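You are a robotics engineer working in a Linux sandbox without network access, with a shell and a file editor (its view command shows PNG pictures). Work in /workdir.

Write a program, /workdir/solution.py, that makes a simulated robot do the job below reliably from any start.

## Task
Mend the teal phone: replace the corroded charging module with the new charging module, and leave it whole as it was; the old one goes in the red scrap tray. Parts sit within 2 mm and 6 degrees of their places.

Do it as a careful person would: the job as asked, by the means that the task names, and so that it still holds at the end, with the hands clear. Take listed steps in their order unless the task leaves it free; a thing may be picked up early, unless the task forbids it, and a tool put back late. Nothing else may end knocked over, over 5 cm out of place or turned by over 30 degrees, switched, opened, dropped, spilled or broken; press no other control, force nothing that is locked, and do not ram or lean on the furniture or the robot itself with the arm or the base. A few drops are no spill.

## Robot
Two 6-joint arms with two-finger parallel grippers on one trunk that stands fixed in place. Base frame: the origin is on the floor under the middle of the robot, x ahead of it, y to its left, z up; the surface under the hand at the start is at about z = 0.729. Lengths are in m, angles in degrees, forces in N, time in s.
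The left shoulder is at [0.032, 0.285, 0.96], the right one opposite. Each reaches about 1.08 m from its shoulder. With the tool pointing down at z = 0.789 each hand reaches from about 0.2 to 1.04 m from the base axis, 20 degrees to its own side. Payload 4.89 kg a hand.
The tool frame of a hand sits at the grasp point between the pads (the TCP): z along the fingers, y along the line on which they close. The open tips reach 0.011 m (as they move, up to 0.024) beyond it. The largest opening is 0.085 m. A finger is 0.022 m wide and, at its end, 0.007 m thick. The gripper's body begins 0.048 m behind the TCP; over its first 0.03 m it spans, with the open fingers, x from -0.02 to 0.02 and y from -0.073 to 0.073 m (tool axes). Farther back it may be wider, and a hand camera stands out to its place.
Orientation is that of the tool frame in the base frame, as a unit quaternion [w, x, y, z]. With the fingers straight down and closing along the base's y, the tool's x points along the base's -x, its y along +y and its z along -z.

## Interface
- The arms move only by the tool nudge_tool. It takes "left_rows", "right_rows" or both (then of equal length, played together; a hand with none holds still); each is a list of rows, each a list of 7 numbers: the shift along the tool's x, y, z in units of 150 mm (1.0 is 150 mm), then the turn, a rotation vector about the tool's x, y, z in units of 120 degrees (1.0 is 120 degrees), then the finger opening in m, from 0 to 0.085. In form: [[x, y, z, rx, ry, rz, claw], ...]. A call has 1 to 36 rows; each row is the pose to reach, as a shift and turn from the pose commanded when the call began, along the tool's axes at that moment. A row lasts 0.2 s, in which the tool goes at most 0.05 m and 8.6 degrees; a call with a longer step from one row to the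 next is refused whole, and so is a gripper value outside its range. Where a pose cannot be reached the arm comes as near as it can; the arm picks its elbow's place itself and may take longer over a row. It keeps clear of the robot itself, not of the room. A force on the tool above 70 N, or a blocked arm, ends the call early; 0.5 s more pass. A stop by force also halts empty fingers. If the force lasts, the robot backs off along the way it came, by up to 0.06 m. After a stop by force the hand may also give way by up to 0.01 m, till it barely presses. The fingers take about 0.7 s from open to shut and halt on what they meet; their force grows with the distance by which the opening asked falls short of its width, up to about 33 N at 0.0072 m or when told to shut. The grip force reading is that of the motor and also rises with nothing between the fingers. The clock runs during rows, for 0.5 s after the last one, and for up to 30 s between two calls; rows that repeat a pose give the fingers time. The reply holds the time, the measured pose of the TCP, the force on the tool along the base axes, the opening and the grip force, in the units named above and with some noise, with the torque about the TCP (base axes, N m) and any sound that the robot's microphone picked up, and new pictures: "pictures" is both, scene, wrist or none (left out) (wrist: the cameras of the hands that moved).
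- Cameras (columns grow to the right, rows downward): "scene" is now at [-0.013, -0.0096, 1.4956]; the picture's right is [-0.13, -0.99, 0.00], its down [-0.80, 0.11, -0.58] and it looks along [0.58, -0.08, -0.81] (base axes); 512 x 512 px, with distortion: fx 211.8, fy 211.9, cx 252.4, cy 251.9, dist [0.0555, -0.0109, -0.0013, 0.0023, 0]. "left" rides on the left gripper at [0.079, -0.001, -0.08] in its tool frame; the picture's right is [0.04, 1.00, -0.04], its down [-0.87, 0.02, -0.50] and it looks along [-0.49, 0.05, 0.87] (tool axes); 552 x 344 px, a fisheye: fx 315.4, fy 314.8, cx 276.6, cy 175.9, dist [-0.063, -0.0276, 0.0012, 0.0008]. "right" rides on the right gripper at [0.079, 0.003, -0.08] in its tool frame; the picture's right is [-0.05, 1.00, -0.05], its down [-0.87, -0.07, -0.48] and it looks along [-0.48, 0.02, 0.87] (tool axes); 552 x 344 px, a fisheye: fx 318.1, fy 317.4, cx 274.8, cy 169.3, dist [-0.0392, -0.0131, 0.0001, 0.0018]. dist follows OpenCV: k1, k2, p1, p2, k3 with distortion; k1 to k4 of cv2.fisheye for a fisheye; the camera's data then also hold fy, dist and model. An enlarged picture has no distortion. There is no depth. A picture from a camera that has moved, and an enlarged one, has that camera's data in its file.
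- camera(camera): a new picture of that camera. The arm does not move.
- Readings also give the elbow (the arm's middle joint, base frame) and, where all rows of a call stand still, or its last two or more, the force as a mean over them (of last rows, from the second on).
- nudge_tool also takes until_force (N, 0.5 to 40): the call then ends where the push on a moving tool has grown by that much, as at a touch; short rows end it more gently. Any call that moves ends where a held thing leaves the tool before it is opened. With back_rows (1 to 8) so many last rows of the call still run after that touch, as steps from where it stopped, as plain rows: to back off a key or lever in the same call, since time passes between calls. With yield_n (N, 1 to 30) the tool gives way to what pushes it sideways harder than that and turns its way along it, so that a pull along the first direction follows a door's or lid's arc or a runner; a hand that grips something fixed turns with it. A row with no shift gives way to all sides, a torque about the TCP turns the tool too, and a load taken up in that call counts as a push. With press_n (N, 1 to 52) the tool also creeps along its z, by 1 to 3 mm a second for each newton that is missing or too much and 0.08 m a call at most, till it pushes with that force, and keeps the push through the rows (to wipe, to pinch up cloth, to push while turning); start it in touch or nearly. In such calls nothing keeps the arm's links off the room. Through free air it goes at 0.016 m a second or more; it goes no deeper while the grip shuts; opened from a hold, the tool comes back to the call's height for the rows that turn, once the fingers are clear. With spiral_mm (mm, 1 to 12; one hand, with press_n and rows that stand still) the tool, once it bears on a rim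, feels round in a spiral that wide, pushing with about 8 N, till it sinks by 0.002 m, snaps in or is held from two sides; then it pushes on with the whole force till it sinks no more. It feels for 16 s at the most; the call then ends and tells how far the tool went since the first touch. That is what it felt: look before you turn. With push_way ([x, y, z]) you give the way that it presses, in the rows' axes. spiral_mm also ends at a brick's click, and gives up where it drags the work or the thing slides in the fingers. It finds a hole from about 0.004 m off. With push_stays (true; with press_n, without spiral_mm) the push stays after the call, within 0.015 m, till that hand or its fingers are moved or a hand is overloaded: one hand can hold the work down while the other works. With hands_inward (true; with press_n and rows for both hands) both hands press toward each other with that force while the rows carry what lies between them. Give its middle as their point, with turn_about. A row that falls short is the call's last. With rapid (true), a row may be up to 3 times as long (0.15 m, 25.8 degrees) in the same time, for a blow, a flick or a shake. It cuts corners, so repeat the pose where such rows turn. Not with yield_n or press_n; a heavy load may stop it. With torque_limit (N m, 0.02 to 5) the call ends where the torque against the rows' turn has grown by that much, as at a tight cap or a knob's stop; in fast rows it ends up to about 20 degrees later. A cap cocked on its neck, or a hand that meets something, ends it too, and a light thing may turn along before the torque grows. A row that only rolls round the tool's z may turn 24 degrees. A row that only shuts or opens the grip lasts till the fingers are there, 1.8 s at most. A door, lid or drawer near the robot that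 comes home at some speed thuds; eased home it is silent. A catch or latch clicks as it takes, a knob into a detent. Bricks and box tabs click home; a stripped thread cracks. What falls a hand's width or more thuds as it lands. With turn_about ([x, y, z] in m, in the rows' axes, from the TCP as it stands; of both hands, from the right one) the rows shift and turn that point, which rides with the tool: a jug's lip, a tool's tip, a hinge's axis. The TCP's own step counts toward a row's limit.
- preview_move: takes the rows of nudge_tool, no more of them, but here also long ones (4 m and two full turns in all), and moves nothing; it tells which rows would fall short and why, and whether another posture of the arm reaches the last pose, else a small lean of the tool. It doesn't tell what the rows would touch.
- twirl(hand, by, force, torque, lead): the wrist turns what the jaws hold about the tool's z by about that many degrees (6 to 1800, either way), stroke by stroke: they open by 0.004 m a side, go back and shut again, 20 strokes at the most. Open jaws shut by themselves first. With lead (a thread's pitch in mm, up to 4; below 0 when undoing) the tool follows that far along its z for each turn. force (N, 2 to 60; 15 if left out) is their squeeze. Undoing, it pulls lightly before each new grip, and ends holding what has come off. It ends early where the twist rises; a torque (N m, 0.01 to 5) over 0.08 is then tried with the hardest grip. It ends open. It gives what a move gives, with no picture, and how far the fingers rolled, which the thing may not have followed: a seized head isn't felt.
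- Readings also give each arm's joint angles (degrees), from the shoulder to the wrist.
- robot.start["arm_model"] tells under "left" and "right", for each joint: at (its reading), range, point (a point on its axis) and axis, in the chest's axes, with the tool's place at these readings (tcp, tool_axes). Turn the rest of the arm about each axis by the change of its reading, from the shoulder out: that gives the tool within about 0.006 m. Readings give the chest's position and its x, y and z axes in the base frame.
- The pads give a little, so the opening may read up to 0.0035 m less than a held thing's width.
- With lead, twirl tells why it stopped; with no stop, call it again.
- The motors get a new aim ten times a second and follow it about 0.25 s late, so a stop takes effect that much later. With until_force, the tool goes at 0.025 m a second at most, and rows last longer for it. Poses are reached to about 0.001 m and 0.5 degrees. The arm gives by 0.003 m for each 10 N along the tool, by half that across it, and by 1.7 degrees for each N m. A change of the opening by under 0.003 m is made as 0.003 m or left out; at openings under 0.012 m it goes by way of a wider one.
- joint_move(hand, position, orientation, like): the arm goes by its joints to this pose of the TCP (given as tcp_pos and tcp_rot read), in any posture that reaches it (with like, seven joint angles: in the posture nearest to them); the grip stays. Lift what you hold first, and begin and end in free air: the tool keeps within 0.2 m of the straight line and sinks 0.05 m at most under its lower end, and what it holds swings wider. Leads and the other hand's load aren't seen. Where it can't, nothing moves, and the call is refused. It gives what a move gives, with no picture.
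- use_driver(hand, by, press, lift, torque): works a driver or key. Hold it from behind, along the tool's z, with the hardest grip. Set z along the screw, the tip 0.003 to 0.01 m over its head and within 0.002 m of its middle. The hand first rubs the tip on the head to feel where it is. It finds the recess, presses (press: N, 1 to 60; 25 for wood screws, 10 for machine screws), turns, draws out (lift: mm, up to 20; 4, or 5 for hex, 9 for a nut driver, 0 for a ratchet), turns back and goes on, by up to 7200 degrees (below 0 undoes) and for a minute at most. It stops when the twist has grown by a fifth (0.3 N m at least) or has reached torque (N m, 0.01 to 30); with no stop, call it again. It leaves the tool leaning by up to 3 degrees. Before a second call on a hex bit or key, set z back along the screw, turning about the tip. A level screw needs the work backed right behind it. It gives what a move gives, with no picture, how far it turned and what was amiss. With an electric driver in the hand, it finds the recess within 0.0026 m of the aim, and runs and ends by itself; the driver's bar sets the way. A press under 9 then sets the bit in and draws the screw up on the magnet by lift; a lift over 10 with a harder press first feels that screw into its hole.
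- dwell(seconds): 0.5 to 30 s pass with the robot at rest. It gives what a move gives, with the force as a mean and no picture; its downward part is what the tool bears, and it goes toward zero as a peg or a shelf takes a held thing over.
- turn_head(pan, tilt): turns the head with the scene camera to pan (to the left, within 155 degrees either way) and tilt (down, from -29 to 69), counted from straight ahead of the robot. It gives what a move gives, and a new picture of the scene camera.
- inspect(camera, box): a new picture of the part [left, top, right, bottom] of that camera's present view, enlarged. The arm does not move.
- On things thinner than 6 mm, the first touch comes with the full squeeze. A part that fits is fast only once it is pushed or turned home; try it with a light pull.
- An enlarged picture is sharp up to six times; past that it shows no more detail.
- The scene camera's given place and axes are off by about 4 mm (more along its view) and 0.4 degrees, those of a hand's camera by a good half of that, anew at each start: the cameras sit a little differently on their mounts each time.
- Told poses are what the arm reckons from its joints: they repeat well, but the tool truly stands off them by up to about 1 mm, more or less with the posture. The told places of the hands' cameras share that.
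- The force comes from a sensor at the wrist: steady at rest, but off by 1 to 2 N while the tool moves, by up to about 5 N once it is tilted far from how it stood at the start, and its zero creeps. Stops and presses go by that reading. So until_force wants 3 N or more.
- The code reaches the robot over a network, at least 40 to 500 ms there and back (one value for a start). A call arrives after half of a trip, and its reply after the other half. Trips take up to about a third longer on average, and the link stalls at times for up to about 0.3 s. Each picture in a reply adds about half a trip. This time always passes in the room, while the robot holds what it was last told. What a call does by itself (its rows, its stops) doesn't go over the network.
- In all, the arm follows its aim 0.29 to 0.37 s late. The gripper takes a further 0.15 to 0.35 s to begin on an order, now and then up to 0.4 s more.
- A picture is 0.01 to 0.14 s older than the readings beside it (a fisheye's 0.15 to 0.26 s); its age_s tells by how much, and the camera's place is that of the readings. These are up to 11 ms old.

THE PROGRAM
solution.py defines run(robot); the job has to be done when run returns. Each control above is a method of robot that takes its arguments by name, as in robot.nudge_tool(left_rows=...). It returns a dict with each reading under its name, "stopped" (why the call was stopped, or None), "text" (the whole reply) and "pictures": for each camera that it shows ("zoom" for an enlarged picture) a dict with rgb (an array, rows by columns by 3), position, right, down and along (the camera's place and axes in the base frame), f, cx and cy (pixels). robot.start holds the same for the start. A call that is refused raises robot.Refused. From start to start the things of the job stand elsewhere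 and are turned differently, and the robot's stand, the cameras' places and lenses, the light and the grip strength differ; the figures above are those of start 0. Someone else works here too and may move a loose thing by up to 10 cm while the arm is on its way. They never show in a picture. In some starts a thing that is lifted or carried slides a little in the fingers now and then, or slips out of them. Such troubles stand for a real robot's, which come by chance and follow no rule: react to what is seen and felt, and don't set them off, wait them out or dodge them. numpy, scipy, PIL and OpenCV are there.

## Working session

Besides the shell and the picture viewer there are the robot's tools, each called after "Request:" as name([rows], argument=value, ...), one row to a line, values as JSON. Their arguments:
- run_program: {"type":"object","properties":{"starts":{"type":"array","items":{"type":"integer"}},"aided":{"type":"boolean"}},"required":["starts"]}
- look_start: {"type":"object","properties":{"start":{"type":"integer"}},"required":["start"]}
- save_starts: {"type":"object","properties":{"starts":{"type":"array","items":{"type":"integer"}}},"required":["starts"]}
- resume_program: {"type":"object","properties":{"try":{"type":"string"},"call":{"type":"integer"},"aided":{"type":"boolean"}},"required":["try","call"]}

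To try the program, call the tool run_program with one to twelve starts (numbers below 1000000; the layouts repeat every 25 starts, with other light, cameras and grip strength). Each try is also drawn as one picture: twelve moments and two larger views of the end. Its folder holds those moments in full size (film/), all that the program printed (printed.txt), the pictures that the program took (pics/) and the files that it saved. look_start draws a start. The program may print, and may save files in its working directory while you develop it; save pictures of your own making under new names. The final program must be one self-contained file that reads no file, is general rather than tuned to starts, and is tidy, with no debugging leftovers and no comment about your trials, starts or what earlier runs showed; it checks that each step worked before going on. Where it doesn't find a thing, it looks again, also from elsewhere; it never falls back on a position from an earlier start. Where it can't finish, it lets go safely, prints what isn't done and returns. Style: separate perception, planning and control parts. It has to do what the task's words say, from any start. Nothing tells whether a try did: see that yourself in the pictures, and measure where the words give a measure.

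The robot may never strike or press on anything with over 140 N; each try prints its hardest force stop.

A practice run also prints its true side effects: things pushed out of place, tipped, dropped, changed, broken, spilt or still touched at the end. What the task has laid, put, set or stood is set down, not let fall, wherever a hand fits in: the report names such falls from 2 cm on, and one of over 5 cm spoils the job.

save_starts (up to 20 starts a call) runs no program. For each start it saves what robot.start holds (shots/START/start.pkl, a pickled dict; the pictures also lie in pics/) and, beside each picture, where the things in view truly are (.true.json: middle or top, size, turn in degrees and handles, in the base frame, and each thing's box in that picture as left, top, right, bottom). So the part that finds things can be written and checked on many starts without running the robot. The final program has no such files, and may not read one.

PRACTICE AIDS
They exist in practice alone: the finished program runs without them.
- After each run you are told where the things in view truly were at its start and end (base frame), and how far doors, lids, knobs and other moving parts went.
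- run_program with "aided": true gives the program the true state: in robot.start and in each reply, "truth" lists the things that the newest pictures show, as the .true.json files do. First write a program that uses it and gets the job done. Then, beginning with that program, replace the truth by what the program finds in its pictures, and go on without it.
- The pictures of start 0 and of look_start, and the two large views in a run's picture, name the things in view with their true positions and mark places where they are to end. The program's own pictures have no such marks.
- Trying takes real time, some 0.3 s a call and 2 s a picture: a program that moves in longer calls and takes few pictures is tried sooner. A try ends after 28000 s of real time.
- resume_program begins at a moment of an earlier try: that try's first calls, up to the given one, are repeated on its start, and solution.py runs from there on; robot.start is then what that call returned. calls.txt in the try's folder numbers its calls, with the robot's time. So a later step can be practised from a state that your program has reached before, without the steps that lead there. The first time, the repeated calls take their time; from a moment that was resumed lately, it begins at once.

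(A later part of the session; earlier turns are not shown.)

```bash
cd /workdir && cat src/6_job.py
```

```text
# ======================================================================================================
# The job
# ======================================================================================================

ATTEMPTS = 12
SQUEEZE = 5.0 * MM          # how far the opening asked falls short of a held part's width
HARD_SQUEEZE = 8.0 * MM


class Repair:
    def __init__(self, robot):
        self.hand, self.helper = Hand(robot, "right"), Hand(robot, "left")
        self.scout = Scout(robot, (self.hand, self.helper))
        self.bench = None
        self.held = self.hold = None        # the part in the fingers, and how it was taken
        self.grip = None                    # its pose in the hand's frame
        self.stubborn = False               # whether a gentle pull has been tried on the part that is to come out
        self.rakes = 0                      # since a part was last picked up; each goes another way

    # ---- handling parts

    def grasp(self, part, squeeze):
        """Close the fingers on the sides of a part."""
        bench, hand, place = self.bench, self.hand, self.bench.places[part]
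        hold = bench.hold(part, place)
        width, grasp = bench.width(hold), hand.arm.turned_to(bench.grasp(hold, place))
        bench.misses[part] += 1
        if not hand.arm.reaches(grasp):
            raise Setback(f"the {part.name} is out of reach")
        above = grasp @ pose((0, 0, (hold.depth + 3) * MM))
        hand.travel(at_height(above, max(above[2, 3], bench.travel_level)), bench.travel_level, width + hold.play * MM)
        if not hand.feel(above, pace=4 * MM):
            if hold.tight:
                hand.find_floor(grasp)
            else:
                hand.feel(grasp, pace=1.5 * MM)
        if hand.short_of(grasp) > 0.55 * hold.depth * MM:
            raise Setback(f"the fingers do not get down beside the {part.name}")
        if not hand.close_on(width, squeeze):
            raise Setback(f"the fingers did not close on the {part.name}")
        self.held, self.hold, self.grip = part, hold, inv(hand.pose) @ place

    def pull(self, part, stroke, squeeze):
        """Draw a part straight up out of its snap fit."""
        bench, hand = self.bench, self.hand
        hand.sounds, unloaded, loose = "", hand.force[2], False
        try:
            self.grasp(part, squeeze)
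            if not self.stubborn:
                self.stubborn = True
                bench.misses[part] -= 1     # so that a firm pull comes with the same hold
            hand.move(raised(hand.aim, stroke), pace=3 * MM)
            loose = hand.holds(bench.width(self.hold)) and unloaded - hand.force[2] < 7
        finally:
            if loose or "pop" in hand.sounds:
                bench.fitted.remove(part)
        if part in bench.fitted:
            hand.feel(raised(hand.aim, -stroke), pace=3 * MM)
            raise Setback(f"the {part.name} did not come free")

    @contextmanager
    def holder_braced(self):
        """Keep the holder down with the other hand for a while."""
        helper, spot = self.helper, self.bench.brace(self.helper.arm)
        above = raised(spot, 0.02)
        away = above @ pose((0, 0, 0.10))
        try:
            helper.swing_toward(away, opening=0)
            if helper.feel(above, pace=5 * MM) or not helper.feel(raised(spot, -8 * MM), pace=2 * MM):
                raise Setback("the other hand did not meet the holder")
            helper.bear_down(18)
            yield
        finally:
            helper.move(raised(helper.aim, 0.02), away, pace=0.01)
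            helper.withdraw()

    def pick(self, part):
        """Take a part up; a fitted one gently at first. A firm pull near the holder's end would tip that."""
        if part not in self.bench.fitted:
            self.grasp(part, SQUEEZE)
            self.hand.move(raised(self.hand.aim, 0.008), pace=3 * MM, settle=0)
        elif not self.stubborn:
            self.pull(part, 0.016, SQUEEZE)
        else:
            with self.holder_braced() if part.seat[0] < -40 else nullcontext():
                self.pull(part, 0.022, HARD_SQUEEZE)
        self.bench.misses[part], self.rakes, self.stubborn = 0, 0, False

    def check_grip(self):
        """See how the held part now sits between the fingers."""
        if not self.hand.holds(self.bench.width(self.hold)):
            raise Setback(f"the {self.held.name} has left the fingers")
        grip = self.scout.in_fingers(self.held, self.grip)
        if grip is None:
            raise Setback(f"the {self.held.name} has shifted in the fingers")
        self.grip = grip

    def carry(self, target):
        """Bring the held part over a place, level and just high enough."""
        level = self.bench.carry_level(self.held)
        start, goal = (at_height(place, level) @ inv(self.grip)
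                       for place in (levelled(self.hand.aim @ self.grip), target))
        if tilt_of(inv(self.hand.aim) @ start) > 3:
            self.hand.move(at_height(self.hand.aim, start[2, 3]), start, pace=0.012, settle=0)
        self.hand.travel(goal, goal[2, 3], pace=0.022)

    def lower(self, target):
        """Lower the held part till it rests; returns how far above the place that is."""
        hand, goal = self.hand, target @ inv(self.grip)
        hand.move(at_height(goal, hand.aim[2, 3]), pace=0.012, settle=0)
        if not hand.feel(raised(goal, 4 * MM), pace=3.5 * MM) and not hand.feel(raised(goal, -12 * MM)):
            raise Setback(f"the {self.held.name} found no rest")
        return hand.pose[2, 3] - goal[2, 3]

    def release(self):
        bench, part, hand = self.bench, self.held, self.hand
        bench.note(part, bench.seat(part) if part in bench.fitted else hand.pose @ self.grip)
        self.held = None
        hand.open_to(bench.width(self.hold) + min(self.hold.play, 6) * MM)
        hand.move(at_height(hand.aim, max(bench.travel_level, hand.aim[2, 3] + 0.012)), pace=0.012, settle=0)

    def park(self, checked=True):
        """Lay the held part on the bare mat, as near to the phone's way round as a quarter turn of the wrist allows."""
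        yaw = yaw_of(self.grip) - np.clip(yaw_of(self.grip), -90, 90)
        spot = self.bench.parking(self.held, yaw, self.hand.arm)
        self.carry(spot)
        if checked:
            self.check_grip()
        if self.lower(spot) > 3 * MM and checked:
            self.bench.keep_off(spot)
            raise Setback("something lies on the mat where the part was to go")
        self.release()

    def hand_over(self):
        """Pass the part that is held by its underside to the other hand, which takes it by its face."""
        bench, giver, taker = self.bench, self.hand, self.helper
        offer = giver.arm.own(OFFER)
        hold, grasp, place = bench.takeover(self.held, offer @ self.grip, self.hold)
        giver.withdraw(STANDBY)
        taker.swing_toward(grasp, bench.width(hold) + hold.play * MM)
        giver.swing_toward(offer)
        giver.move(offer)
        taker.move(grasp @ pose((0, 0, 0.02)))
        if taker.feel(grasp, pace=2 * MM) or not taker.close_on(bench.width(hold), SQUEEZE):
            raise Setback(f"the other hand did not get hold of the {self.held.name}")
        opening = bench.width(self.hold) + hold.play * MM
        self.hand, self.held, self.hold, self.grip = taker, OTHER_SIDE[self.held], hold, inv(taker.pose) @ place
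        giver.open_to(opening)

    def turn_over(self, underside):
        """Lay a part that lies on its face on the mat, face up."""
        giver, taker = self.hand, self.helper
        self.pick(underside)
        try:
            self.hand_over()
        finally:
            with suppress(Setback):
                if self.hand is giver:
                    taker.open_to(taker.width + 0.012)
            giver.withdraw()
            with suppress(Setback):
                if self.hand is taker:
                    self.let_go()
            self.hand = giver
            taker.withdraw()

    def rake(self, part, spots):
        """Draw a part into the open by one of some spots on it; one that stands on edge is laid flat by that."""
        bench, hand = self.bench, self.hand
        way, strokes = bench.raking(part, spots, self.rakes)
        self.rakes += 1
        start = at_height(way @ pose((-3 * MM, 0, 0)), bench.travel_level + 0.02)
        start = hand.arm.leant(start @ pose(yaw=180 * (abs(hand.arm.wrist_turn(start)) > 90)), bench.travel_level)
        hand.travel(start, start[2, 3], opening=0)
        for _ in range(strokes):
            if hand.feel(at_height(hand.aim, bench.level(MAT_LEVEL - 4) + finger_reach(0)), pace=2 * MM):
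                hand.drag(shifted(hand.aim, way[:3, 0] * RAKE_STROKE))
        hand.move(at_height(hand.aim, start[2, 3]), pace=0.012)

    def bring_to_hand(self, part):
        """Locate a part, raking it out if it cannot be taken as it lies; returns the side of it that is up."""
        try:
            side = self.scout.locate(part)
            if not self.bench.hemmed_in(side):
                return side
            self.bench.misses[side] = 0
            self.rake(side, self.bench.hold_spots(side))
        except Stray as stray:
            self.rake(part, [stray.place])
        return self.scout.locate(part)

    def find(self, part):
        """Where a part lies, after turning it over if it has fallen on its face."""
        if self.bring_to_hand(part) != part:
            self.turn_over(UNDERSIDES[part])
            if self.scout.locate(part) != part:
                raise Setback(f"the {part.name} still lies on its face")
        return self.bench.places[part]

    def let_go(self):
        """After a setback: lay down what is still held, or note where it was lost, and lift the hand clear."""
        hand = self.hand
        hand.point_down()
        if self.held and hand.squeezes:
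            try:
                hand.move(hand.pose)
                if self.held not in self.bench.fitted:
                    self.park(checked=False)
            except Setback:
                if self.held and hand.squeezes:
                    hand.feel(at_height(hand.aim, self.bench.level(MAT_LEVEL)), pace=2 * MM)
        if self.held:
            self.release()
        elif not self.bench or hand.aim[2, 3] < self.bench.travel_level - MM:
            touches = hand.width > hand.opening + 0.7 * MM
            hand.open_to(hand.width + 5 * MM if touches else hand.opening)
            hand.move(raised(hand.pose, 0.02), pace=0.012)

    def feel_top(self, home):
        """How far above its fitted height the fingertips meet a part."""
        self.hand.feel(raised(home, -4 * MM))
        return self.hand.pose[2, 3] - home[2, 3]

    def press_home(self, part):
        """Press a part that lies in its seat till it snaps; returns whether it is felt to have gone down."""
        bench, hand = self.bench, self.hand
        home, opening = bench.touch(part, Hold(0, 0))
        hand.travel(raised(home, 6 * MM), bench.travel_level, opening)
        hand.sounds = ""
        proud = self.feel_top(home)
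        if proud < (PROUD + 1.5) * MM:
            hand.press(most=48)
            proud = self.feel_top(home)
        hand.move(at_height(home, bench.travel_level), settle=0)
        if "snap" in hand.sounds or abs(proud) < 0.5 * MM:
            bench.fitted.add(part)
            bench.places[part] = bench.seat(part)
        return part in bench.fitted and abs(proud) < PROUD * MM

    # ---- the steps

    def choose_hand(self):
        self.helper.withdraw()
        phone, tray = self.scout.glance()
        self.hand, self.helper = sorted((self.hand, self.helper), key=lambda hand: hand.arm.strain(phone, tray))
        self.scout.hand = self.hand

    def survey(self):
        self.bench = self.scout.survey()

    def take_out(self, part):
        self.scout.follow_phone()
        self.find(part)
        self.pick(part)
        self.park()

    def lay_in_tray(self):
        bench = self.bench
        for _ in range(3):
            expected = bench.tray
            self.carry(bench.scrap_place(self.grip))
            if not self.scout.tray_below(expected):
                raise Setback("the scrap tray is no longer where it stood")
            if apart(bench.tray, expected) < 0.012:
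                break
        self.check_grip()
        if self.lower(bench.scrap_place(self.grip)) > 6 * MM:
            bench.tray = None
            raise Setback(f"the {self.held.name} does not get down into the tray")
        self.release()

    def scrap(self, part):
        """Lay a part in the scrap tray, unless it is seen to lie there."""
        bench, scout = self.bench, self.scout
        if part in bench.fitted:
            scout.follow_phone()
        side = self.bring_to_hand(part)
        if not scout.lies_in_tray(side):
            if bench.tray is None:
                scout.look_over_bench()
                side = scout.locate(part)
            self.pick(side)
            self.lay_in_tray()
            side = scout.locate(part)
            if not scout.lies_in_tray(side):
                raise Setback(f"the {part.name} is not in the tray")
        if tilt_of(bench.places[side]) > 15 and self.rakes < TRAY_RAKES:
            self.rake(side, [bench.places[side]])
            raise Setback(f"the {part.name} leant on the tray's rim")

    def put_in(self, part):
        """Lay a part in its seat and press it home; a hold that will not do in the phone is changed on the mat."""
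        bench = self.bench
        self.scout.follow_phone()
        if not bench.lies_in_seat(part, self.find(part)):
            self.pick(part)
            reached = self.hand.arm.reaches(bench.grasp(self.hold, bench.seat(part)))
            if self.hold not in part.holds or abs(yaw_of(self.grip)) > 135 or not reached:
                self.park()
                self.find(part)
                self.pick(part)
            self.carry(bench.seat(part))
            self.check_grip()
            if abs(tilt_of(self.grip) - abs(self.hold.lean)) > 6:
                raise Setback(f"the {part.name} has tipped in the fingers")
            if self.lower(raised(bench.seat(part), PROUD * MM)) > 2.5 * MM:
                raise Setback(f"the {part.name} does not get down into its seat")
            self.release()
            if not bench.lies_in_seat(part, self.find(part)):
                raise Setback(f"the {part.name} does not lie in its seat")
        if not self.press_home(part):
            self.find(part)
            self.pick(part)
            raise Setback(f"the {part.name} did not snap home")

    def steps(self):
        """Each step in words, with the method that does it and its arguments."""
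        return [("find the phone and the scrap tray", self.choose_hand),
                ("measure the phone", self.survey),
                ("find the bare mat", self.scout.look_over_bench),
                *[(f"take out the {part.name}", self.take_out, part) for part in STACK[::-1]],
                ("put the corroded module in the scrap tray", self.scrap, OLD_MODULE),
                *[(f"fit the {part.name}", self.put_in, part) for part in (NEW_MODULE, *STACK)],
                ("see that the corroded module lies in the scrap tray", self.scrap, OLD_MODULE)]

    def persist(self, step, *arguments):
        """Do a step, starting it afresh after each setback."""
        for attempts_left in reversed(range(ATTEMPTS)):
            try:
                return step(*arguments)
            except Setback as setback:
                if not attempts_left:
                    raise
                print(f"Trying again: {setback}")
            with suppress(Setback):
                self.let_go()


def run(robot):
    repair = Repair(robot)
    remaining = repair.steps()
    while remaining:
        _, step, *arguments = remaining[0]
        try:
            repair.persist(step, *arguments)
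        except Setback as setback:
            # Once the corroded module is out, the phone can be built up first; the last step comes back to it.
            if step != repair.scrap or OLD_MODULE in repair.bench.fitted or len(remaining) == 1:
                print(f"Stopped: {setback}. Not done: {'; '.join(name for name, *_ in remaining)}.")
                break
        remaining.pop(0)
    else:
        print("The phone is mended and the corroded module lies in the scrap tray.")
    with suppress(Setback):
        repair.let_go()
        repair.hand.withdraw()
```

```bash
cd /workdir && sed -n 480,1000p solution.py
```

```text
    return max(sightings, key=lambda sighting: sighting.score)


def edge_directions(rgb):
    """Edge strength (0 to 1) and doubled edge angle at each pixel, as complex numbers."""
    smooth = cv2.GaussianBlur(np.log(rgb + 25).astype(np.float32), (0, 0), 1.1)
    along_x, along_y = np.gradient(smooth, axis=(0, 1))
    edges = ((along_x + 1j * along_y) ** 2).sum(2)
    return edges / ((along_x ** 2 + along_y ** 2).sum(2) + 0.04 ** 2)


def search(view, shape, centre, half, yaws=range(-180, 180, 5)):
    """The likeliest level pose of a shape within a square of a picture, by its outline and its colours."""
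    step = shape.radius / 32
    margin = 44
    grid, rgb = view.plan(centre, half + margin * step, step)
    edges = edge_directions(rgb) * view.shows(grid)
    size = [fft.next_fast_len(n) for n in edges.shape]
    spectrum = fft.fft2(edges.astype(np.complex64), size)
    candidates = []
    for yaw in yaws:
        place = pose(centre, yaw)
        points, seen, _ = shape.outline_from(apply(inv(place), view.eye))
        flat = view.slide(apply(place, points[seen]), centre[2]) - centre
        cells = np.round(flat[:, :2] / step).astype(int) % size
        normals = shape.normals[seen] @ place[:3, :3].T
        template = np.zeros(size, np.complex64)
        np.add.at(template, tuple(cells.T), (normals[:, 0] + 1j * normals[:, 1]) ** 2 / len(normals))
        scores = fft.ifft2(spectrum * fft.fft2(template).conj()).real
        scores = scores[margin:len(grid) - margin, margin:len(grid) - margin]
        for _ in range(4):
            row, column = np.unravel_index(scores.argmax(), scores.shape)
            candidates.append((scores[row, column], grid[row + margin, column + margin], yaw))
            scores[max(row - 8, 0):row + 9, max(column - 8, 0):column + 9] = 0
    found = Sighting(pose(centre), 0.0)
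    for outline_score, position, yaw in sorted(candidates, key=lambda candidate: -candidate[0]):
        if outline_score <= found.score:
            break
        place = pose(position, yaw)
        found = best([found, Sighting(place, outline_score * view.colour_match(shape, place))])
    return found


def resemblance(first, second):
    """From 0 to 1, how well two colours of one picture pass for the same surface."""
    shade = np.log((first.mean(-1) + 12) / (second.mean(-1) + 12))
    return np.exp(-0.5 * (np.sum((chroma(first) - chroma(second)) ** 2, -1) / 0.18 ** 2 + shade ** 2 / 0.35 ** 2))


def trace_edges(view, points, normals, along, span, inside):
    """For each point, how far along its normal a face of the inside colour ends, and whether it clearly does."""
    step, flank = 0.7 * view.pixel_size(points.mean(0)), 5
    count = max(4, int(np.ceil(span / step)))
    offsets = np.arange(-count - flank, count + flank + 1) * step
    lines = points[:, None] + normals[:, None] * offsets[:, None]
    profile = np.mean([view.colours(lines + along[:, None] * k * step) for k in (-4, -2, 0, 2, 4)], 0)
    slope = 2 * np.linalg.norm(np.gradient(np.sqrt(profile + 4), axis=1), axis=2)[:, flank:-flank]
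    within = resemblance(profile, inside[:, None])
    ends = 0.1 + within[:, :-2 * flank] * (1 - 0.6 * within[:, 2 * flank:])
    offsets = offsets[flank:-flank]
    crest = np.zeros_like(slope, bool)
    crest[:, 1:-1] = (slope[:, 1:-1] > slope[:, :-2]) & (slope[:, 1:-1] >= slope[:, 2:])
    merit = crest * slope ** 2 / (slope ** 2 + 0.5 ** 2) * ends * np.exp(-0.7 * (offsets / offsets[-1]) ** 2)
    peak = np.clip(merit.argmax(1), 1, 2 * count - 1)
    before, top, after = (slope[np.arange(len(points)), peak + k] for k in (-1, 0, 1))
    fraction = np.clip(0.5 * (after - before) / np.maximum(2 * top - before - after, 1e-6), -0.5, 0.5)
    return offsets[peak] + fraction * step, crest.any(1) & (top > 0.25)


def sight_planes(view, shape, place, span, sunk):
    """Outline points of a shape, each with the plane through the eye and the edge seen near it.

    Also returns how many points were looked for. The wall feet of a sunk shape are taken to be hidden.
    """
    local, seen, foot = shape.outline_from(apply(inv(place), view.eye))
    usable = seen & view.shows(apply(place, local)) & ~(foot & sunk)
    if not usable.any():
        return np.zeros((0, 3)), np.zeros((0, 4)), 0
    faces = np.array([np.median(view.colours(apply(place, face)[None])[0], 0) for _, face in shape.faces])
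    walls = view.colours(apply(place, local + np.outer(0.4 * shape.thick, (0, 0, 1)))[None])[0]
    inside = np.where(foot[:, None], walls, faces[shape.owners])[usable]
    points, normals = apply(place, local[usable]), shape.normals[usable] @ place[:3, :3].T
    along = np.cross(normals, place[:3, 2])
    offsets, clear = trace_edges(view, points, normals, along, span, inside)
    planes = np.cross(points + normals * offsets[:, None] - view.eye, along)[clear]
    planes /= np.linalg.norm(planes, axis=1, keepdims=True)
    return local[usable][clear], np.column_stack([planes, planes @ view.eye]), usable.sum()


def fit(views, shape, guess, freedom, sunk=False, spans=(2.5, 1.5, 0.9, 0.6)):
    """Draw a shape's outline onto the edges in some pictures.

    freedom is how far the guess may be off, in its own frame: three shifts (mm) and three turns (degrees).
    The score is the share of the outline that was found, times the match of the colours.
    """
    unit = np.r_[np.multiply(freedom[:3], MM), np.radians(freedom[3:])]
    change, place = np.zeros(6), guess
    for span in spans:
        anchors, planes, sought = zip(*(sight_planes(view, shape, place, span * MM, sunk) for view in views))
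        anchors, planes = np.vstack(anchors), np.vstack(planes)
        if len(anchors) < 15:
            return Sighting(guess, 0.0)
        for _ in range(7):
            miss = ((apply(place, anchors) * planes[:, :3]).sum(1) - planes[:, 3]) / MM
            across = planes[:, :3] @ place[:3, :3]
            slopes = np.column_stack([across, np.cross(anchors, across)]) * unit / MM
            weighted = slopes.T / (1 + (miss / (0.3 * span)) ** 2) / (0.5 * span) ** 2
            change = change - np.linalg.solve(weighted @ slopes + np.eye(6), weighted @ miss + change)
            place = guess @ twist(change * unit)
    found = np.sum(np.abs(miss) < 0.35) / sum(sought)
    return Sighting(place, found * np.sqrt(max(view.colour_match(shape, place) for view in views)))


def fit_leaning(views, shape, guess, lean=10, sunk=False):
    """Fit a shape that may lean any way."""
    leans = [pose(pitch=pitch * lean, roll=roll * lean) for pitch, roll in ((0, 0), (1, 0), (-1, 0), (0, 1), (0, -1))]
    return best(fit(views, shape, guess @ lean, (6, 6, 10, 10, 10, 6), sunk) for lean in leans)


def recognise(view, shape, near, half, levels):
    """The likeliest pose of a shape that lies within a square round a point, at about one of some heights."""
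    starts = [search(view, shape, view.slide(near, z), half).pose for z in levels]
    return fit_leaning([view], shape, best(fit_leaning([view], shape, start, lean=20) for start in starts).pose)


def triangulate(first, second, shape, guess, sunk):
    """Fit a shape to two pictures, from a pose that suits the first but may lie nearer or farther along its view."""
    sight = guess[:3, 3] - first.eye
    start = best(fit([first, second], shape, shifted(guess, share * sight), (3, 3, 3, 10, 10, 6))
                 for share in np.linspace(-0.1, 0.1, 11))
    return fit_leaning([first, second], shape, start.pose, sunk=sunk)


def find_screw(view, near, half):
    """Where a bright screw head on a black clamp shows near a point and at its height, or None."""
    step, radius = 0.25 * MM, SCREW_RADIUS * MM
    grid, rgb = view.plan(near, half + 2 * radius, step)
    reach = round(2 * radius / step)
    disc = (np.hypot(*np.mgrid[-reach:reach + 1, -reach:reach + 1]) * step < radius).astype(np.float32)
    scores = cv2.matchTemplate(np.log(rgb.mean(2) + 12).astype(np.float32), disc, cv2.TM_CCOEFF_NORMED)
    row, column = np.unravel_index(scores.argmax(), scores.shape)
    if scores[row, column] < 0.7:
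        return None
    centre = grid[row + reach, column + reach]
    angles = np.linspace(0, 2 * np.pi, 32, endpoint=False)
    normals = np.column_stack([np.cos(angles), np.sin(angles), 0 * angles])
    terms = np.column_stack([normals[:, :2], np.ones(len(angles))])
    for span in (1.2 * MM, 0.7 * MM):
        rim, head = centre + radius * normals, view.colours([[centre]])[0]
        offsets, clear = trace_edges(view, rim, normals, np.cross(normals, (0, 0, 1)), span, head)
        if not (clear & view.shows(rim)).all():
            return None
        solution = np.linalg.lstsq(terms, offsets, rcond=None)[0]
        centre, radius = centre + (*solution[:2], 0), radius + solution[2]
    return centre if np.std(offsets - terms @ solution) < 0.09 * MM else None


def screw_marks(views, phone, scale):
    """Each screw of the holder that some pictures show, as a (view, screw, pixel)."""
    marks = [(view, screw, find_screw(view, apply(phone, screw * scale * MM), 0.021))
             for view in views for screw in SCREWS]
    return [(view, screw, view.project(point)) for view, screw, point in marks if point is not None]


def screws_near(view, points):
    """Those of some points near which a picture shows a screw head, and where it shows them."""
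    pairs = [(point, find_screw(view, point, 0.012)) for point in points]
    return np.reshape([pair for pair in pairs if pair[1] is not None], (-1, 2, 3)).swapaxes(0, 1)


def survey_holder(marks, guess):
    """The phone's pose and size and the hand camera's true seat, from marks of the screws.

    Also returns the typical miss, in mm.
    """
    unit = np.array([0.02, 0.02, 0.02, 10, 0.05, *[2 * MM] * 3, *np.radians([0.3] * 3)])

    def unpack(values):
        values = values * unit
        return guess @ pose(values[:3], values[3]), USUAL_SCALE + values[4], twist(values[5:])

    def misses(values):
        phone, scale, correction = unpack(values)
        return np.concatenate([(view.project(apply(phone, screw * scale * MM), correction) - pixel)
                               * view.pixel_size(phone[:3, 3]) / MM for view, screw, pixel in marks])

    solution = least_squares(lambda values: np.r_[misses(values) / 0.1, values], np.zeros(len(unit)), loss="soft_l1",
                             f_scale=2.0).x
    return (*unpack(solution), np.median(np.abs(misses(solution))))


def balance_white(view, phone):
    """Set a camera's colour balance by the bare sides of the grey holder and the board beside it."""
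    points = [(x, y, z) for x in range(-60, 61, 10) for y, z in ((-75, -21), (-48, -4), (48, -4), (75, -21))]
    view.camera.balance = np.ones(3)
    rgb = view.colours(apply(phone, np.array(points) * MM)[None])[0] + 1
    view.camera.balance = 1 / np.clip(np.median(rgb / rgb.mean(1, keepdims=True), axis=0), 0.75, 1.3)


def find_tray(view, centre, half):
    """The red tray (x along its length) within a square at half its height."""
    step = 2 * MM
    grid, rgb = view.plan(centre, half, step)
    tint = chroma(rgb)
    red = ((tint[..., 0] > 0.4) & (tint[..., 1] > -0.6 * tint[..., 0])).astype(np.float32)
    red = cv2.morphologyEx(red, cv2.MORPH_CLOSE, np.ones((5, 5), np.uint8))
    seen = view.shows(grid).astype(np.float32)
    offsets = np.stack([*np.mgrid[-40:41, -40:41], np.zeros((81, 81))], -1) * step
    most, found = 0.0, Sighting(pose(centre), 0.0)
    for yaw in range(-90, 90, 5):
        inside = (np.abs(apply(pose(yaw=-yaw), offsets))[..., :2] < np.multiply(TRAY_HALF, MM)).all(2)
        kernel = cv2.GaussianBlur((inside / inside.sum()).astype(np.float32), (0, 0), 2)
        evidence, share = (cv2.filter2D(layer, -1, kernel, borderType=cv2.BORDER_CONSTANT)
                           for layer in ((1.4 * red - 0.4) * seen, seen))
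        peak = np.unravel_index(evidence.argmax(), evidence.shape)
        if evidence[peak] > most:
            most, found = evidence[peak], Sighting(pose(grid[peak], yaw), evidence[peak] / max(share[peak], 0.35))
    return found


def find_newcomer(before, view, colour, centre, half, known):
    """Of the patches that an earlier picture lacks, the one most like a colour (x along its length), or None.

    The known things, each a (pose, half size), are left out.
    """
    step = 1.5 * MM
    grid, rgb = view.plan(centre, half, step)
    earlier = before.colours(grid)
    changed = resemblance(rgb, earlier * np.median(rgb / (earlier + 1), axis=(0, 1))) < 0.4
    changed &= view.shows(grid) & before.shows(grid)
    for place, size in known:
        changed &= outside(view.slide(grid, place[2, 3]), place, size) > 0.012
    count, labels = cv2.connectedComponents(changed.astype(np.uint8))
    likeness, patches = view.likeness(rgb, colour), []
    for label in range(1, count):
        points, marks = grid[labels == label], likeness[labels == label]
        if len(points) * (step / MM) ** 2 > 100 and (score := np.percentile(marks, 85)) > 0.33:
            length = np.linalg.eigh(np.cov(points[:, :2].T, aweights=marks ** 2))[1][:, 1]
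            middle = np.average(points, axis=0, weights=marks ** 2)
            patches.append(Sighting(pose(middle, np.degrees(np.arctan2(length[1], length[0]))), score))
    return best(patches).pose if patches else None


def find_free_mat(view, centre, half):
    """A grid on the bench, and how far each of its points lies from anything that is not bare green mat."""
    step = 3 * MM
    grid, rgb = view.plan(centre, half, step)
    tint = chroma(cv2.GaussianBlur(rgb, (0, 0), 1.0))
    greenness = -tint.sum(2)
    least = max(0.4 * np.percentile(greenness, 75), 0.06)
    green = (greenness > least) & (-tint[..., 0] > least / 2) & (np.abs(edge_directions(rgb)) < 0.8)
    green &= view.shows(grid)
    room = cv2.distanceTransform(np.pad(green, 1).astype(np.uint8), cv2.DIST_L2, 5)[1:-1, 1:-1]
    return grid.reshape(-1, 3), room.ravel() * step


# ======================================================================================================
# Planning
# ======================================================================================================

class Arm:
    """Where an arm can put its hand."""

    SPAN = 0.80                 # from shoulder to wrist, with the elbow still a little bent
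    WRIST_LENGTH = 0.10         # in the plane of the arm, square to the hand
    WRIST_OFFSET = 0.133        # inward from that plane
    HAND_LENGTH = 0.242
    WRIST_RANGE = 160           # degrees either way

    def __init__(self, shoulder):
        self.shoulder = shoulder

    def own(self, place):
        """A pose that is given for the right arm, mirrored if this is the left."""
        mirror = np.diag([1, -np.sign(self.shoulder[1]), 1, 1])
        return mirror @ place @ mirror

    def stretch(self, points):
        return np.linalg.norm(points[..., :2] - self.shoulder[:2], axis=-1)

    def strain(self, phone, tray):
        """How far the job makes the arm stretch; over the tray the hand may lean much more than in the phone."""
        return max(self.stretch(phone[:3, 3]), self.stretch(tray[:3, 3]) - 0.09)

    def heading(self, point):
        """The way that the arm points when its hand is over a point."""
        x, y, _ = point - self.shoulder
        outward = np.arcsin(min(self.WRIST_OFFSET / np.hypot(x, y), 1)) * np.sign(self.shoulder[1])
        return np.degrees(np.arctan2(y, x) + outward)

    def wrist_turn(self, hand):
        """How far from the middle of its range the wrist stands at a pose of the hand."""
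        return wrap(yaw_of(hand) - self.heading(hand[:3, 3]))

    def turned_to(self, hand):
        """A pose of the hand, or its like with the fingers swapped if the wrist does not turn so far."""
        return hand if abs(self.wrist_turn(hand)) < self.WRIST_RANGE else hand @ pose(yaw=180)

    def reaches(self, hand):
        top = hand @ pose((0, 0, self.HAND_LENGTH))
        (back, out), (upright, up) = (inv(pose(self.shoulder, self.heading(top[:3, 3]))) @ top)[::2, 2:]
        wrist = (out, up) - np.array([upright, -back]) * self.WRIST_LENGTH / np.hypot(upright, back)
        return np.linalg.norm(wrist) < self.SPAN

    def leant(self, hand, z):
        """A pose of the hand, tipped back over an edge at height z under it till the arm reaches."""
        edge = pose((*hand[:2, 3], z), self.heading(hand[:3, 3])) @ pose((-0.025, 0, 0))
        poses = [edge @ pose(pitch=-lean) @ inv(edge) @ hand for lean in range(0, 37, 2)]
        return next(filter(self.reaches, poses), poses[-1])


class Bench:
    """What is known about the work place, and the hand poses that follow from it."""

    def __init__(self, phone, scale, arm):
        self.phone, self.scale, self.unit, self.arm = phone, scale, scale * MM, arm
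        self.shapes = {part: Shape(part.blocks, scale) for part in OTHER_SIDE}
        self.fitted = {*STACK, OLD_MODULE}
        self.places = {part: self.seat(part) for part in self.fitted}
        self.misses = Counter()         # failed grasps on each part where it now lies
        self.tray = self.mat_points = self.mat_room = None

    def level(self, height):
        """The z of a nominal height in the phone's frame."""
        return self.phone[2, 3] + height * self.unit

    def seat(self, part):
        return self.phone @ pose(np.array([part.seat[0], 0, part.seat[1]]) * self.unit)

    def note(self, part, place):
        self.places.pop(OTHER_SIDE[part], None)
        self.places[part] = self.seat(part) if part in self.fitted and self.lies_in_seat(part, place) else place

    def move_phone(self, move):
        self.places = {part: move @ place if self.over_phone(place) else place for part, place in self.places.items()}
        self.phone = move @ self.phone

    def lies_in_seat(self, part, place):
        """Whether all sides of a part are in its seat; of one that is known to be fitted, a rough match will do."""
        x, y = self.shapes[part].half
        ends = np.array([[x, 0, 0], [-x, 0, 0], [0, y, 0], [0, -y, 0]])
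        off = (apply(inv(self.seat(part)) @ place, ends) - ends) / MM - (0, 0, PROUD)
        slack = 3.0 if part in self.fitted else 1.5
        return max(np.abs(off[:, :2]).max(), off[:, 2].mean(), off[:, 2].max() - 0.6) < slack

    def over_phone(self, place):
        return outside(place[:3, 3], self.phone, np.multiply(PHONE_HALF, self.unit)) < 0

    def others(self, part):
        """The phone and all parts but one, each as a pose and a half size."""
        return [(self.seat(COVER), np.multiply(PHONE_HALF, self.unit)),
                *((place, self.shapes[other].half) for other, place in self.places.items()
                  if other not in (part, OTHER_SIDE[part]))]

    def leant(self, hold, *places):
        """A hold with the least lean at which the arm reaches it at some places, or else at the first; or None."""
        for lean in sorted(range(-24, 25, 2), key=abs):
            if all(self.arm.reaches(self.grasp(replace(hold, lean=lean), place)) for place in places):
                return replace(hold, lean=lean)
        return self.leant(hold, places[0]) if places[1:] else None

    def reachable(self, holds, *places):
        """Those of some holds that the arm reaches, the nearly upright ones first."""
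        return sorted(filter(None, (self.leant(hold, *places) for hold in holds)), key=lambda h: max(abs(h.lean), 4))

    def meets_holder(self, hold, place):
        """Whether the back of a finger would meet the rim of the holder, for a part that lies beside that."""
        back = self.width(hold) / 2 + (hold.play / 2 + 12) * MM
        corners = apply(self.tips(hold, place), square((0, 0, 0), (FINGER_WIDTH / 2, back, 0)))
        within = outside(corners, self.phone, np.multiply(HOLDER_PLATE.half, self.unit)) < 0
        return (within & (corners[:, 2] < self.level(HOLDER_PLATE.top - 3))).any()

    def drawbacks(self, hold, place):
        """What speaks against a hold, the worst first. One that goes down to a floor tips a part that is propped up."""
        slope = abs((place @ pose(yaw=hold.yaw))[2, 1])
        may_tip = hold.tight and not (self.over_phone(place) or self.within_tray(place))
        return self.meets_holder(hold, place), max(slope, 0.15), may_tip

    def holds(self, part, place):
        """The ways to take a part at a place, the best first."""
        holds = self.reachable(part.holds, place, self.seat(part) if part in UNDERSIDES else place)
        if not self.lies_in_seat(part, place):
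            holds += self.reachable(part.spare_holds, place)
        return sorted(holds or part.holds, key=lambda hold: self.drawbacks(hold, place))

    def touch(self, part, *presses):
        """The hand's pose and opening at which its fingertips meet a fitted part in one of some ways."""
        top = raised(self.seat(part), part.middle * self.unit)
        press = (self.reachable(presses, top) or presses)[0]
        return self.grasp(press, top), self.width(press)

    def brace(self, arm):
        """The pose at which an arm's closed fingers bear on its side of the holder, lying back out of the way."""
        side = np.sign(arm.shoulder[1])
        plate = at_height(self.phone, self.level(HOLDER_PLATE.top))
        return self.grasp(Hold(0, 0, (35, 50 * side), yaw=90 * side, lean=-55), plate)

    def hold(self, part, place):
        """How to take a part at a place: anew after each miss."""
        holds = self.holds(part, place)
        return holds[self.misses[part] % len(holds)]

    def hemmed_in(self, part):
        """Whether a part outside the phone has been missed in every hold."""
        place = self.places[part]
        return self.misses[part] >= len(self.holds(part, place)) and not self.over_phone(place)

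    def hold_spots(self, part):
        place = self.places[part]
        return [place @ pose(np.array([*at, 0]) * self.unit) for at in {hold.at for hold in part.relay}]

    def ways_out(self, part, spots):
        """Level poses at some spots with x pointing into the open, best first; by choice across a spot's own x."""
        things = [*self.others(part), (self.phone, np.multiply(HOLDER_PLATE.half, self.unit))]
        if self.tray is not None:
            things.append((self.tray, np.multiply(TRAY_HALF, MM)))

        def merit(way):
            end = apply(way, (3 * RAKE_STROKE, 0, 0))
            room = min(0.04, *(outside(end, *thing) for thing in things))
            return room + 0.025 * abs(way[:3, 0] @ spots[0][:3, 1]) - max(self.arm.stretch(end), UPRIGHT_REACH)

        ways = [levelled(spot) @ pose(yaw=turn) for spot in spots for turn in (90, -90, 0, 180)]
        return sorted(ways, key=merit, reverse=True)

    def raking(self, part, spots, attempt):
        """The way to rake a part by one of some spots, and with how many strokes; few in the tray, which slides."""
        if not any(map(self.within_tray, spots)):
            return self.ways_out(part, spots)[attempt % 3], 3
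        spot = min(spots, key=lambda spot: apart(spot, self.tray))
        x, y = self.tray[:2, 3] - spot[:2, 3]
        return pose(spot[:3, 3], np.degrees(np.arctan2(y, x))), int(attempt < TRAY_RAKES)

    def width(self, hold):
        return hold.width * self.unit

    def tips(self, hold, place):
        """Where the fingertips go for a hold on a part at a place."""
        return place @ pose(np.array([*hold.at, -hold.depth]) * self.unit, hold.yaw)

    def grasp(self, hold, place):
        """The hand's pose for a hold on a part at a place; what leaning fingertips have below its top is centred."""
        slope, depth = np.radians(hold.lean), hold.depth * self.unit
        below = min(FINGER_WIDTH, depth / max(abs(np.tan(slope)), 1e-9))
        side = np.sign(hold.lean) / 2
        corner = self.tips(hold, place) @ pose((-side * below, 0, 0), pitch=-hold.lean)
        return corner @ pose((side * FINGER_WIDTH, 0, finger_reach(self.width(hold))))

    def takeover(self, underside, place, given):
        """How to take a part from a hand that has the given hold on its underside: hold, hand pose and part pose."""
        hold = OTHER_SIDE[underside].relay[1 - underside.relay.index(given)]
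        hold = replace(hold, depth=hold.depth + 3, play=14)
        place = place @ pose((0, 0, -self.shapes[underside].height), roll=180)
        grasp = self.grasp(hold, place)
        return hold, grasp if -110 < yaw_of(self.arm.own(grasp)) < 70 else grasp @ pose(yaw=180), place

    def hover(self, hold, place, height):
        """An upright hand pose over the grasp, no lower than clears everything on the bench."""
        above = raised(levelled(self.grasp(hold, place)), height)
        return at_height(above, max(above[2, 3], self.travel_level))

    @property
    def travel_level(self):
        return self.level(COVER.seat[1] + 8) + finger_reach(0)

    def carry_level(self, part):
        """The z at which a carried part's top goes: low, but with its underside above the open phone."""
        return self.level(SPEAKER.seat[1] + 5) + self.shapes[part].height

    def resting_levels(self, part):
        """The heights at which the top of a loose part may lie."""
        return [self.level(height) + self.shapes[part].height
                for height in (MAT_LEVEL, BOARD_LEVEL + 4, HOLDER_PLATE.top, OLD_MODULE.seat[1])]

    def within_reach(self, place):
        """Whether the hand gets to a place and has room there; the leaflet stands behind the phone."""
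        return self.arm.stretch(place[:3, 3]) < LEANING_REACH and place[0, 3] < self.phone[0, 3] + 0.14

    def room_beside(self, place, radius):
        return np.linalg.norm(self.mat_points[:, :2] - place[:2, 3], axis=1) - radius

    def keep_off(self, place):
        """Note that something lies on the mat at a place."""
        self.mat_room = np.minimum(self.mat_room, self.room_beside(place, 0.04))

    def parking(self, part, yaw, arm):
        """A place on the bare mat for an arm to lay a part, near the phone and clear of the other parts."""
        points = self.mat_points
        needed = self.shapes[part].radius + 0.025
        room = np.min([self.mat_room] + [self.room_beside(place, self.shapes[other].radius + 0.005)
                                         for other, place in self.places.items() if other != part], axis=0)
        stretches = np.array([self.arm.stretch(points), arm.stretch(points)])
        cost = np.linalg.norm(points[:, :2] - self.phone[:2, 3], axis=1) + 0.2 * stretches.mean(0)
        usable = (room > needed) & (points[:, 0] < self.phone[0, 3])
        usable &= (stretches.min(0) > 0.35) & (stretches.max(0) < UPRIGHT_REACH - 0.05)
        if not usable.any():
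            raise Setback(f"no free place on the mat for the {part.name}")
        x, y, _ = points[usable][cost[usable].argmin()]
        return pose((x, y, self.level(MAT_LEVEL) + self.shapes[part].height), yaw_of(self.phone) + yaw)

    def scrap_place(self, grip):
        """Where the old module goes in the tray, with the fingers opening along the tray's length.

        A hand that has to lean turns its camera outward instead, where it stays high and looks down into the tray.
        """
        middle = np.r_[self.tray[:2, 3], self.level(BOARD_LEVEL + TRAY_FLOOR) + self.shapes[OLD_MODULE].height]
        yaw = wrap(2 * (yaw_of(self.tray) + 90)) / 2
        if self.arm.stretch(middle) > UPRIGHT_REACH:
            yaw = self.arm.heading(middle) + 145
        return self.arm.leant(pose(middle, yaw + yaw_of(grip)) @ inv(grip), middle[2]) @ grip

    def at_tray_height(self, place):
        return self.level(MAT_LEVEL + TRAY_FLOOR + 2) < place[2, 3] < self.level(BOARD_LEVEL + TRAY_HEIGHT)

    def within_tray(self, place):
        return self.tray is not None and outside(place[:3, 3], self.tray, np.multiply(TRAY_HALF, MM)) < -0.003


UPRIGHT_REACH = 0.90        # from the shoulder, seen from above
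LEANING_REACH = 1.08
RAKE_STROKE = 0.012
```

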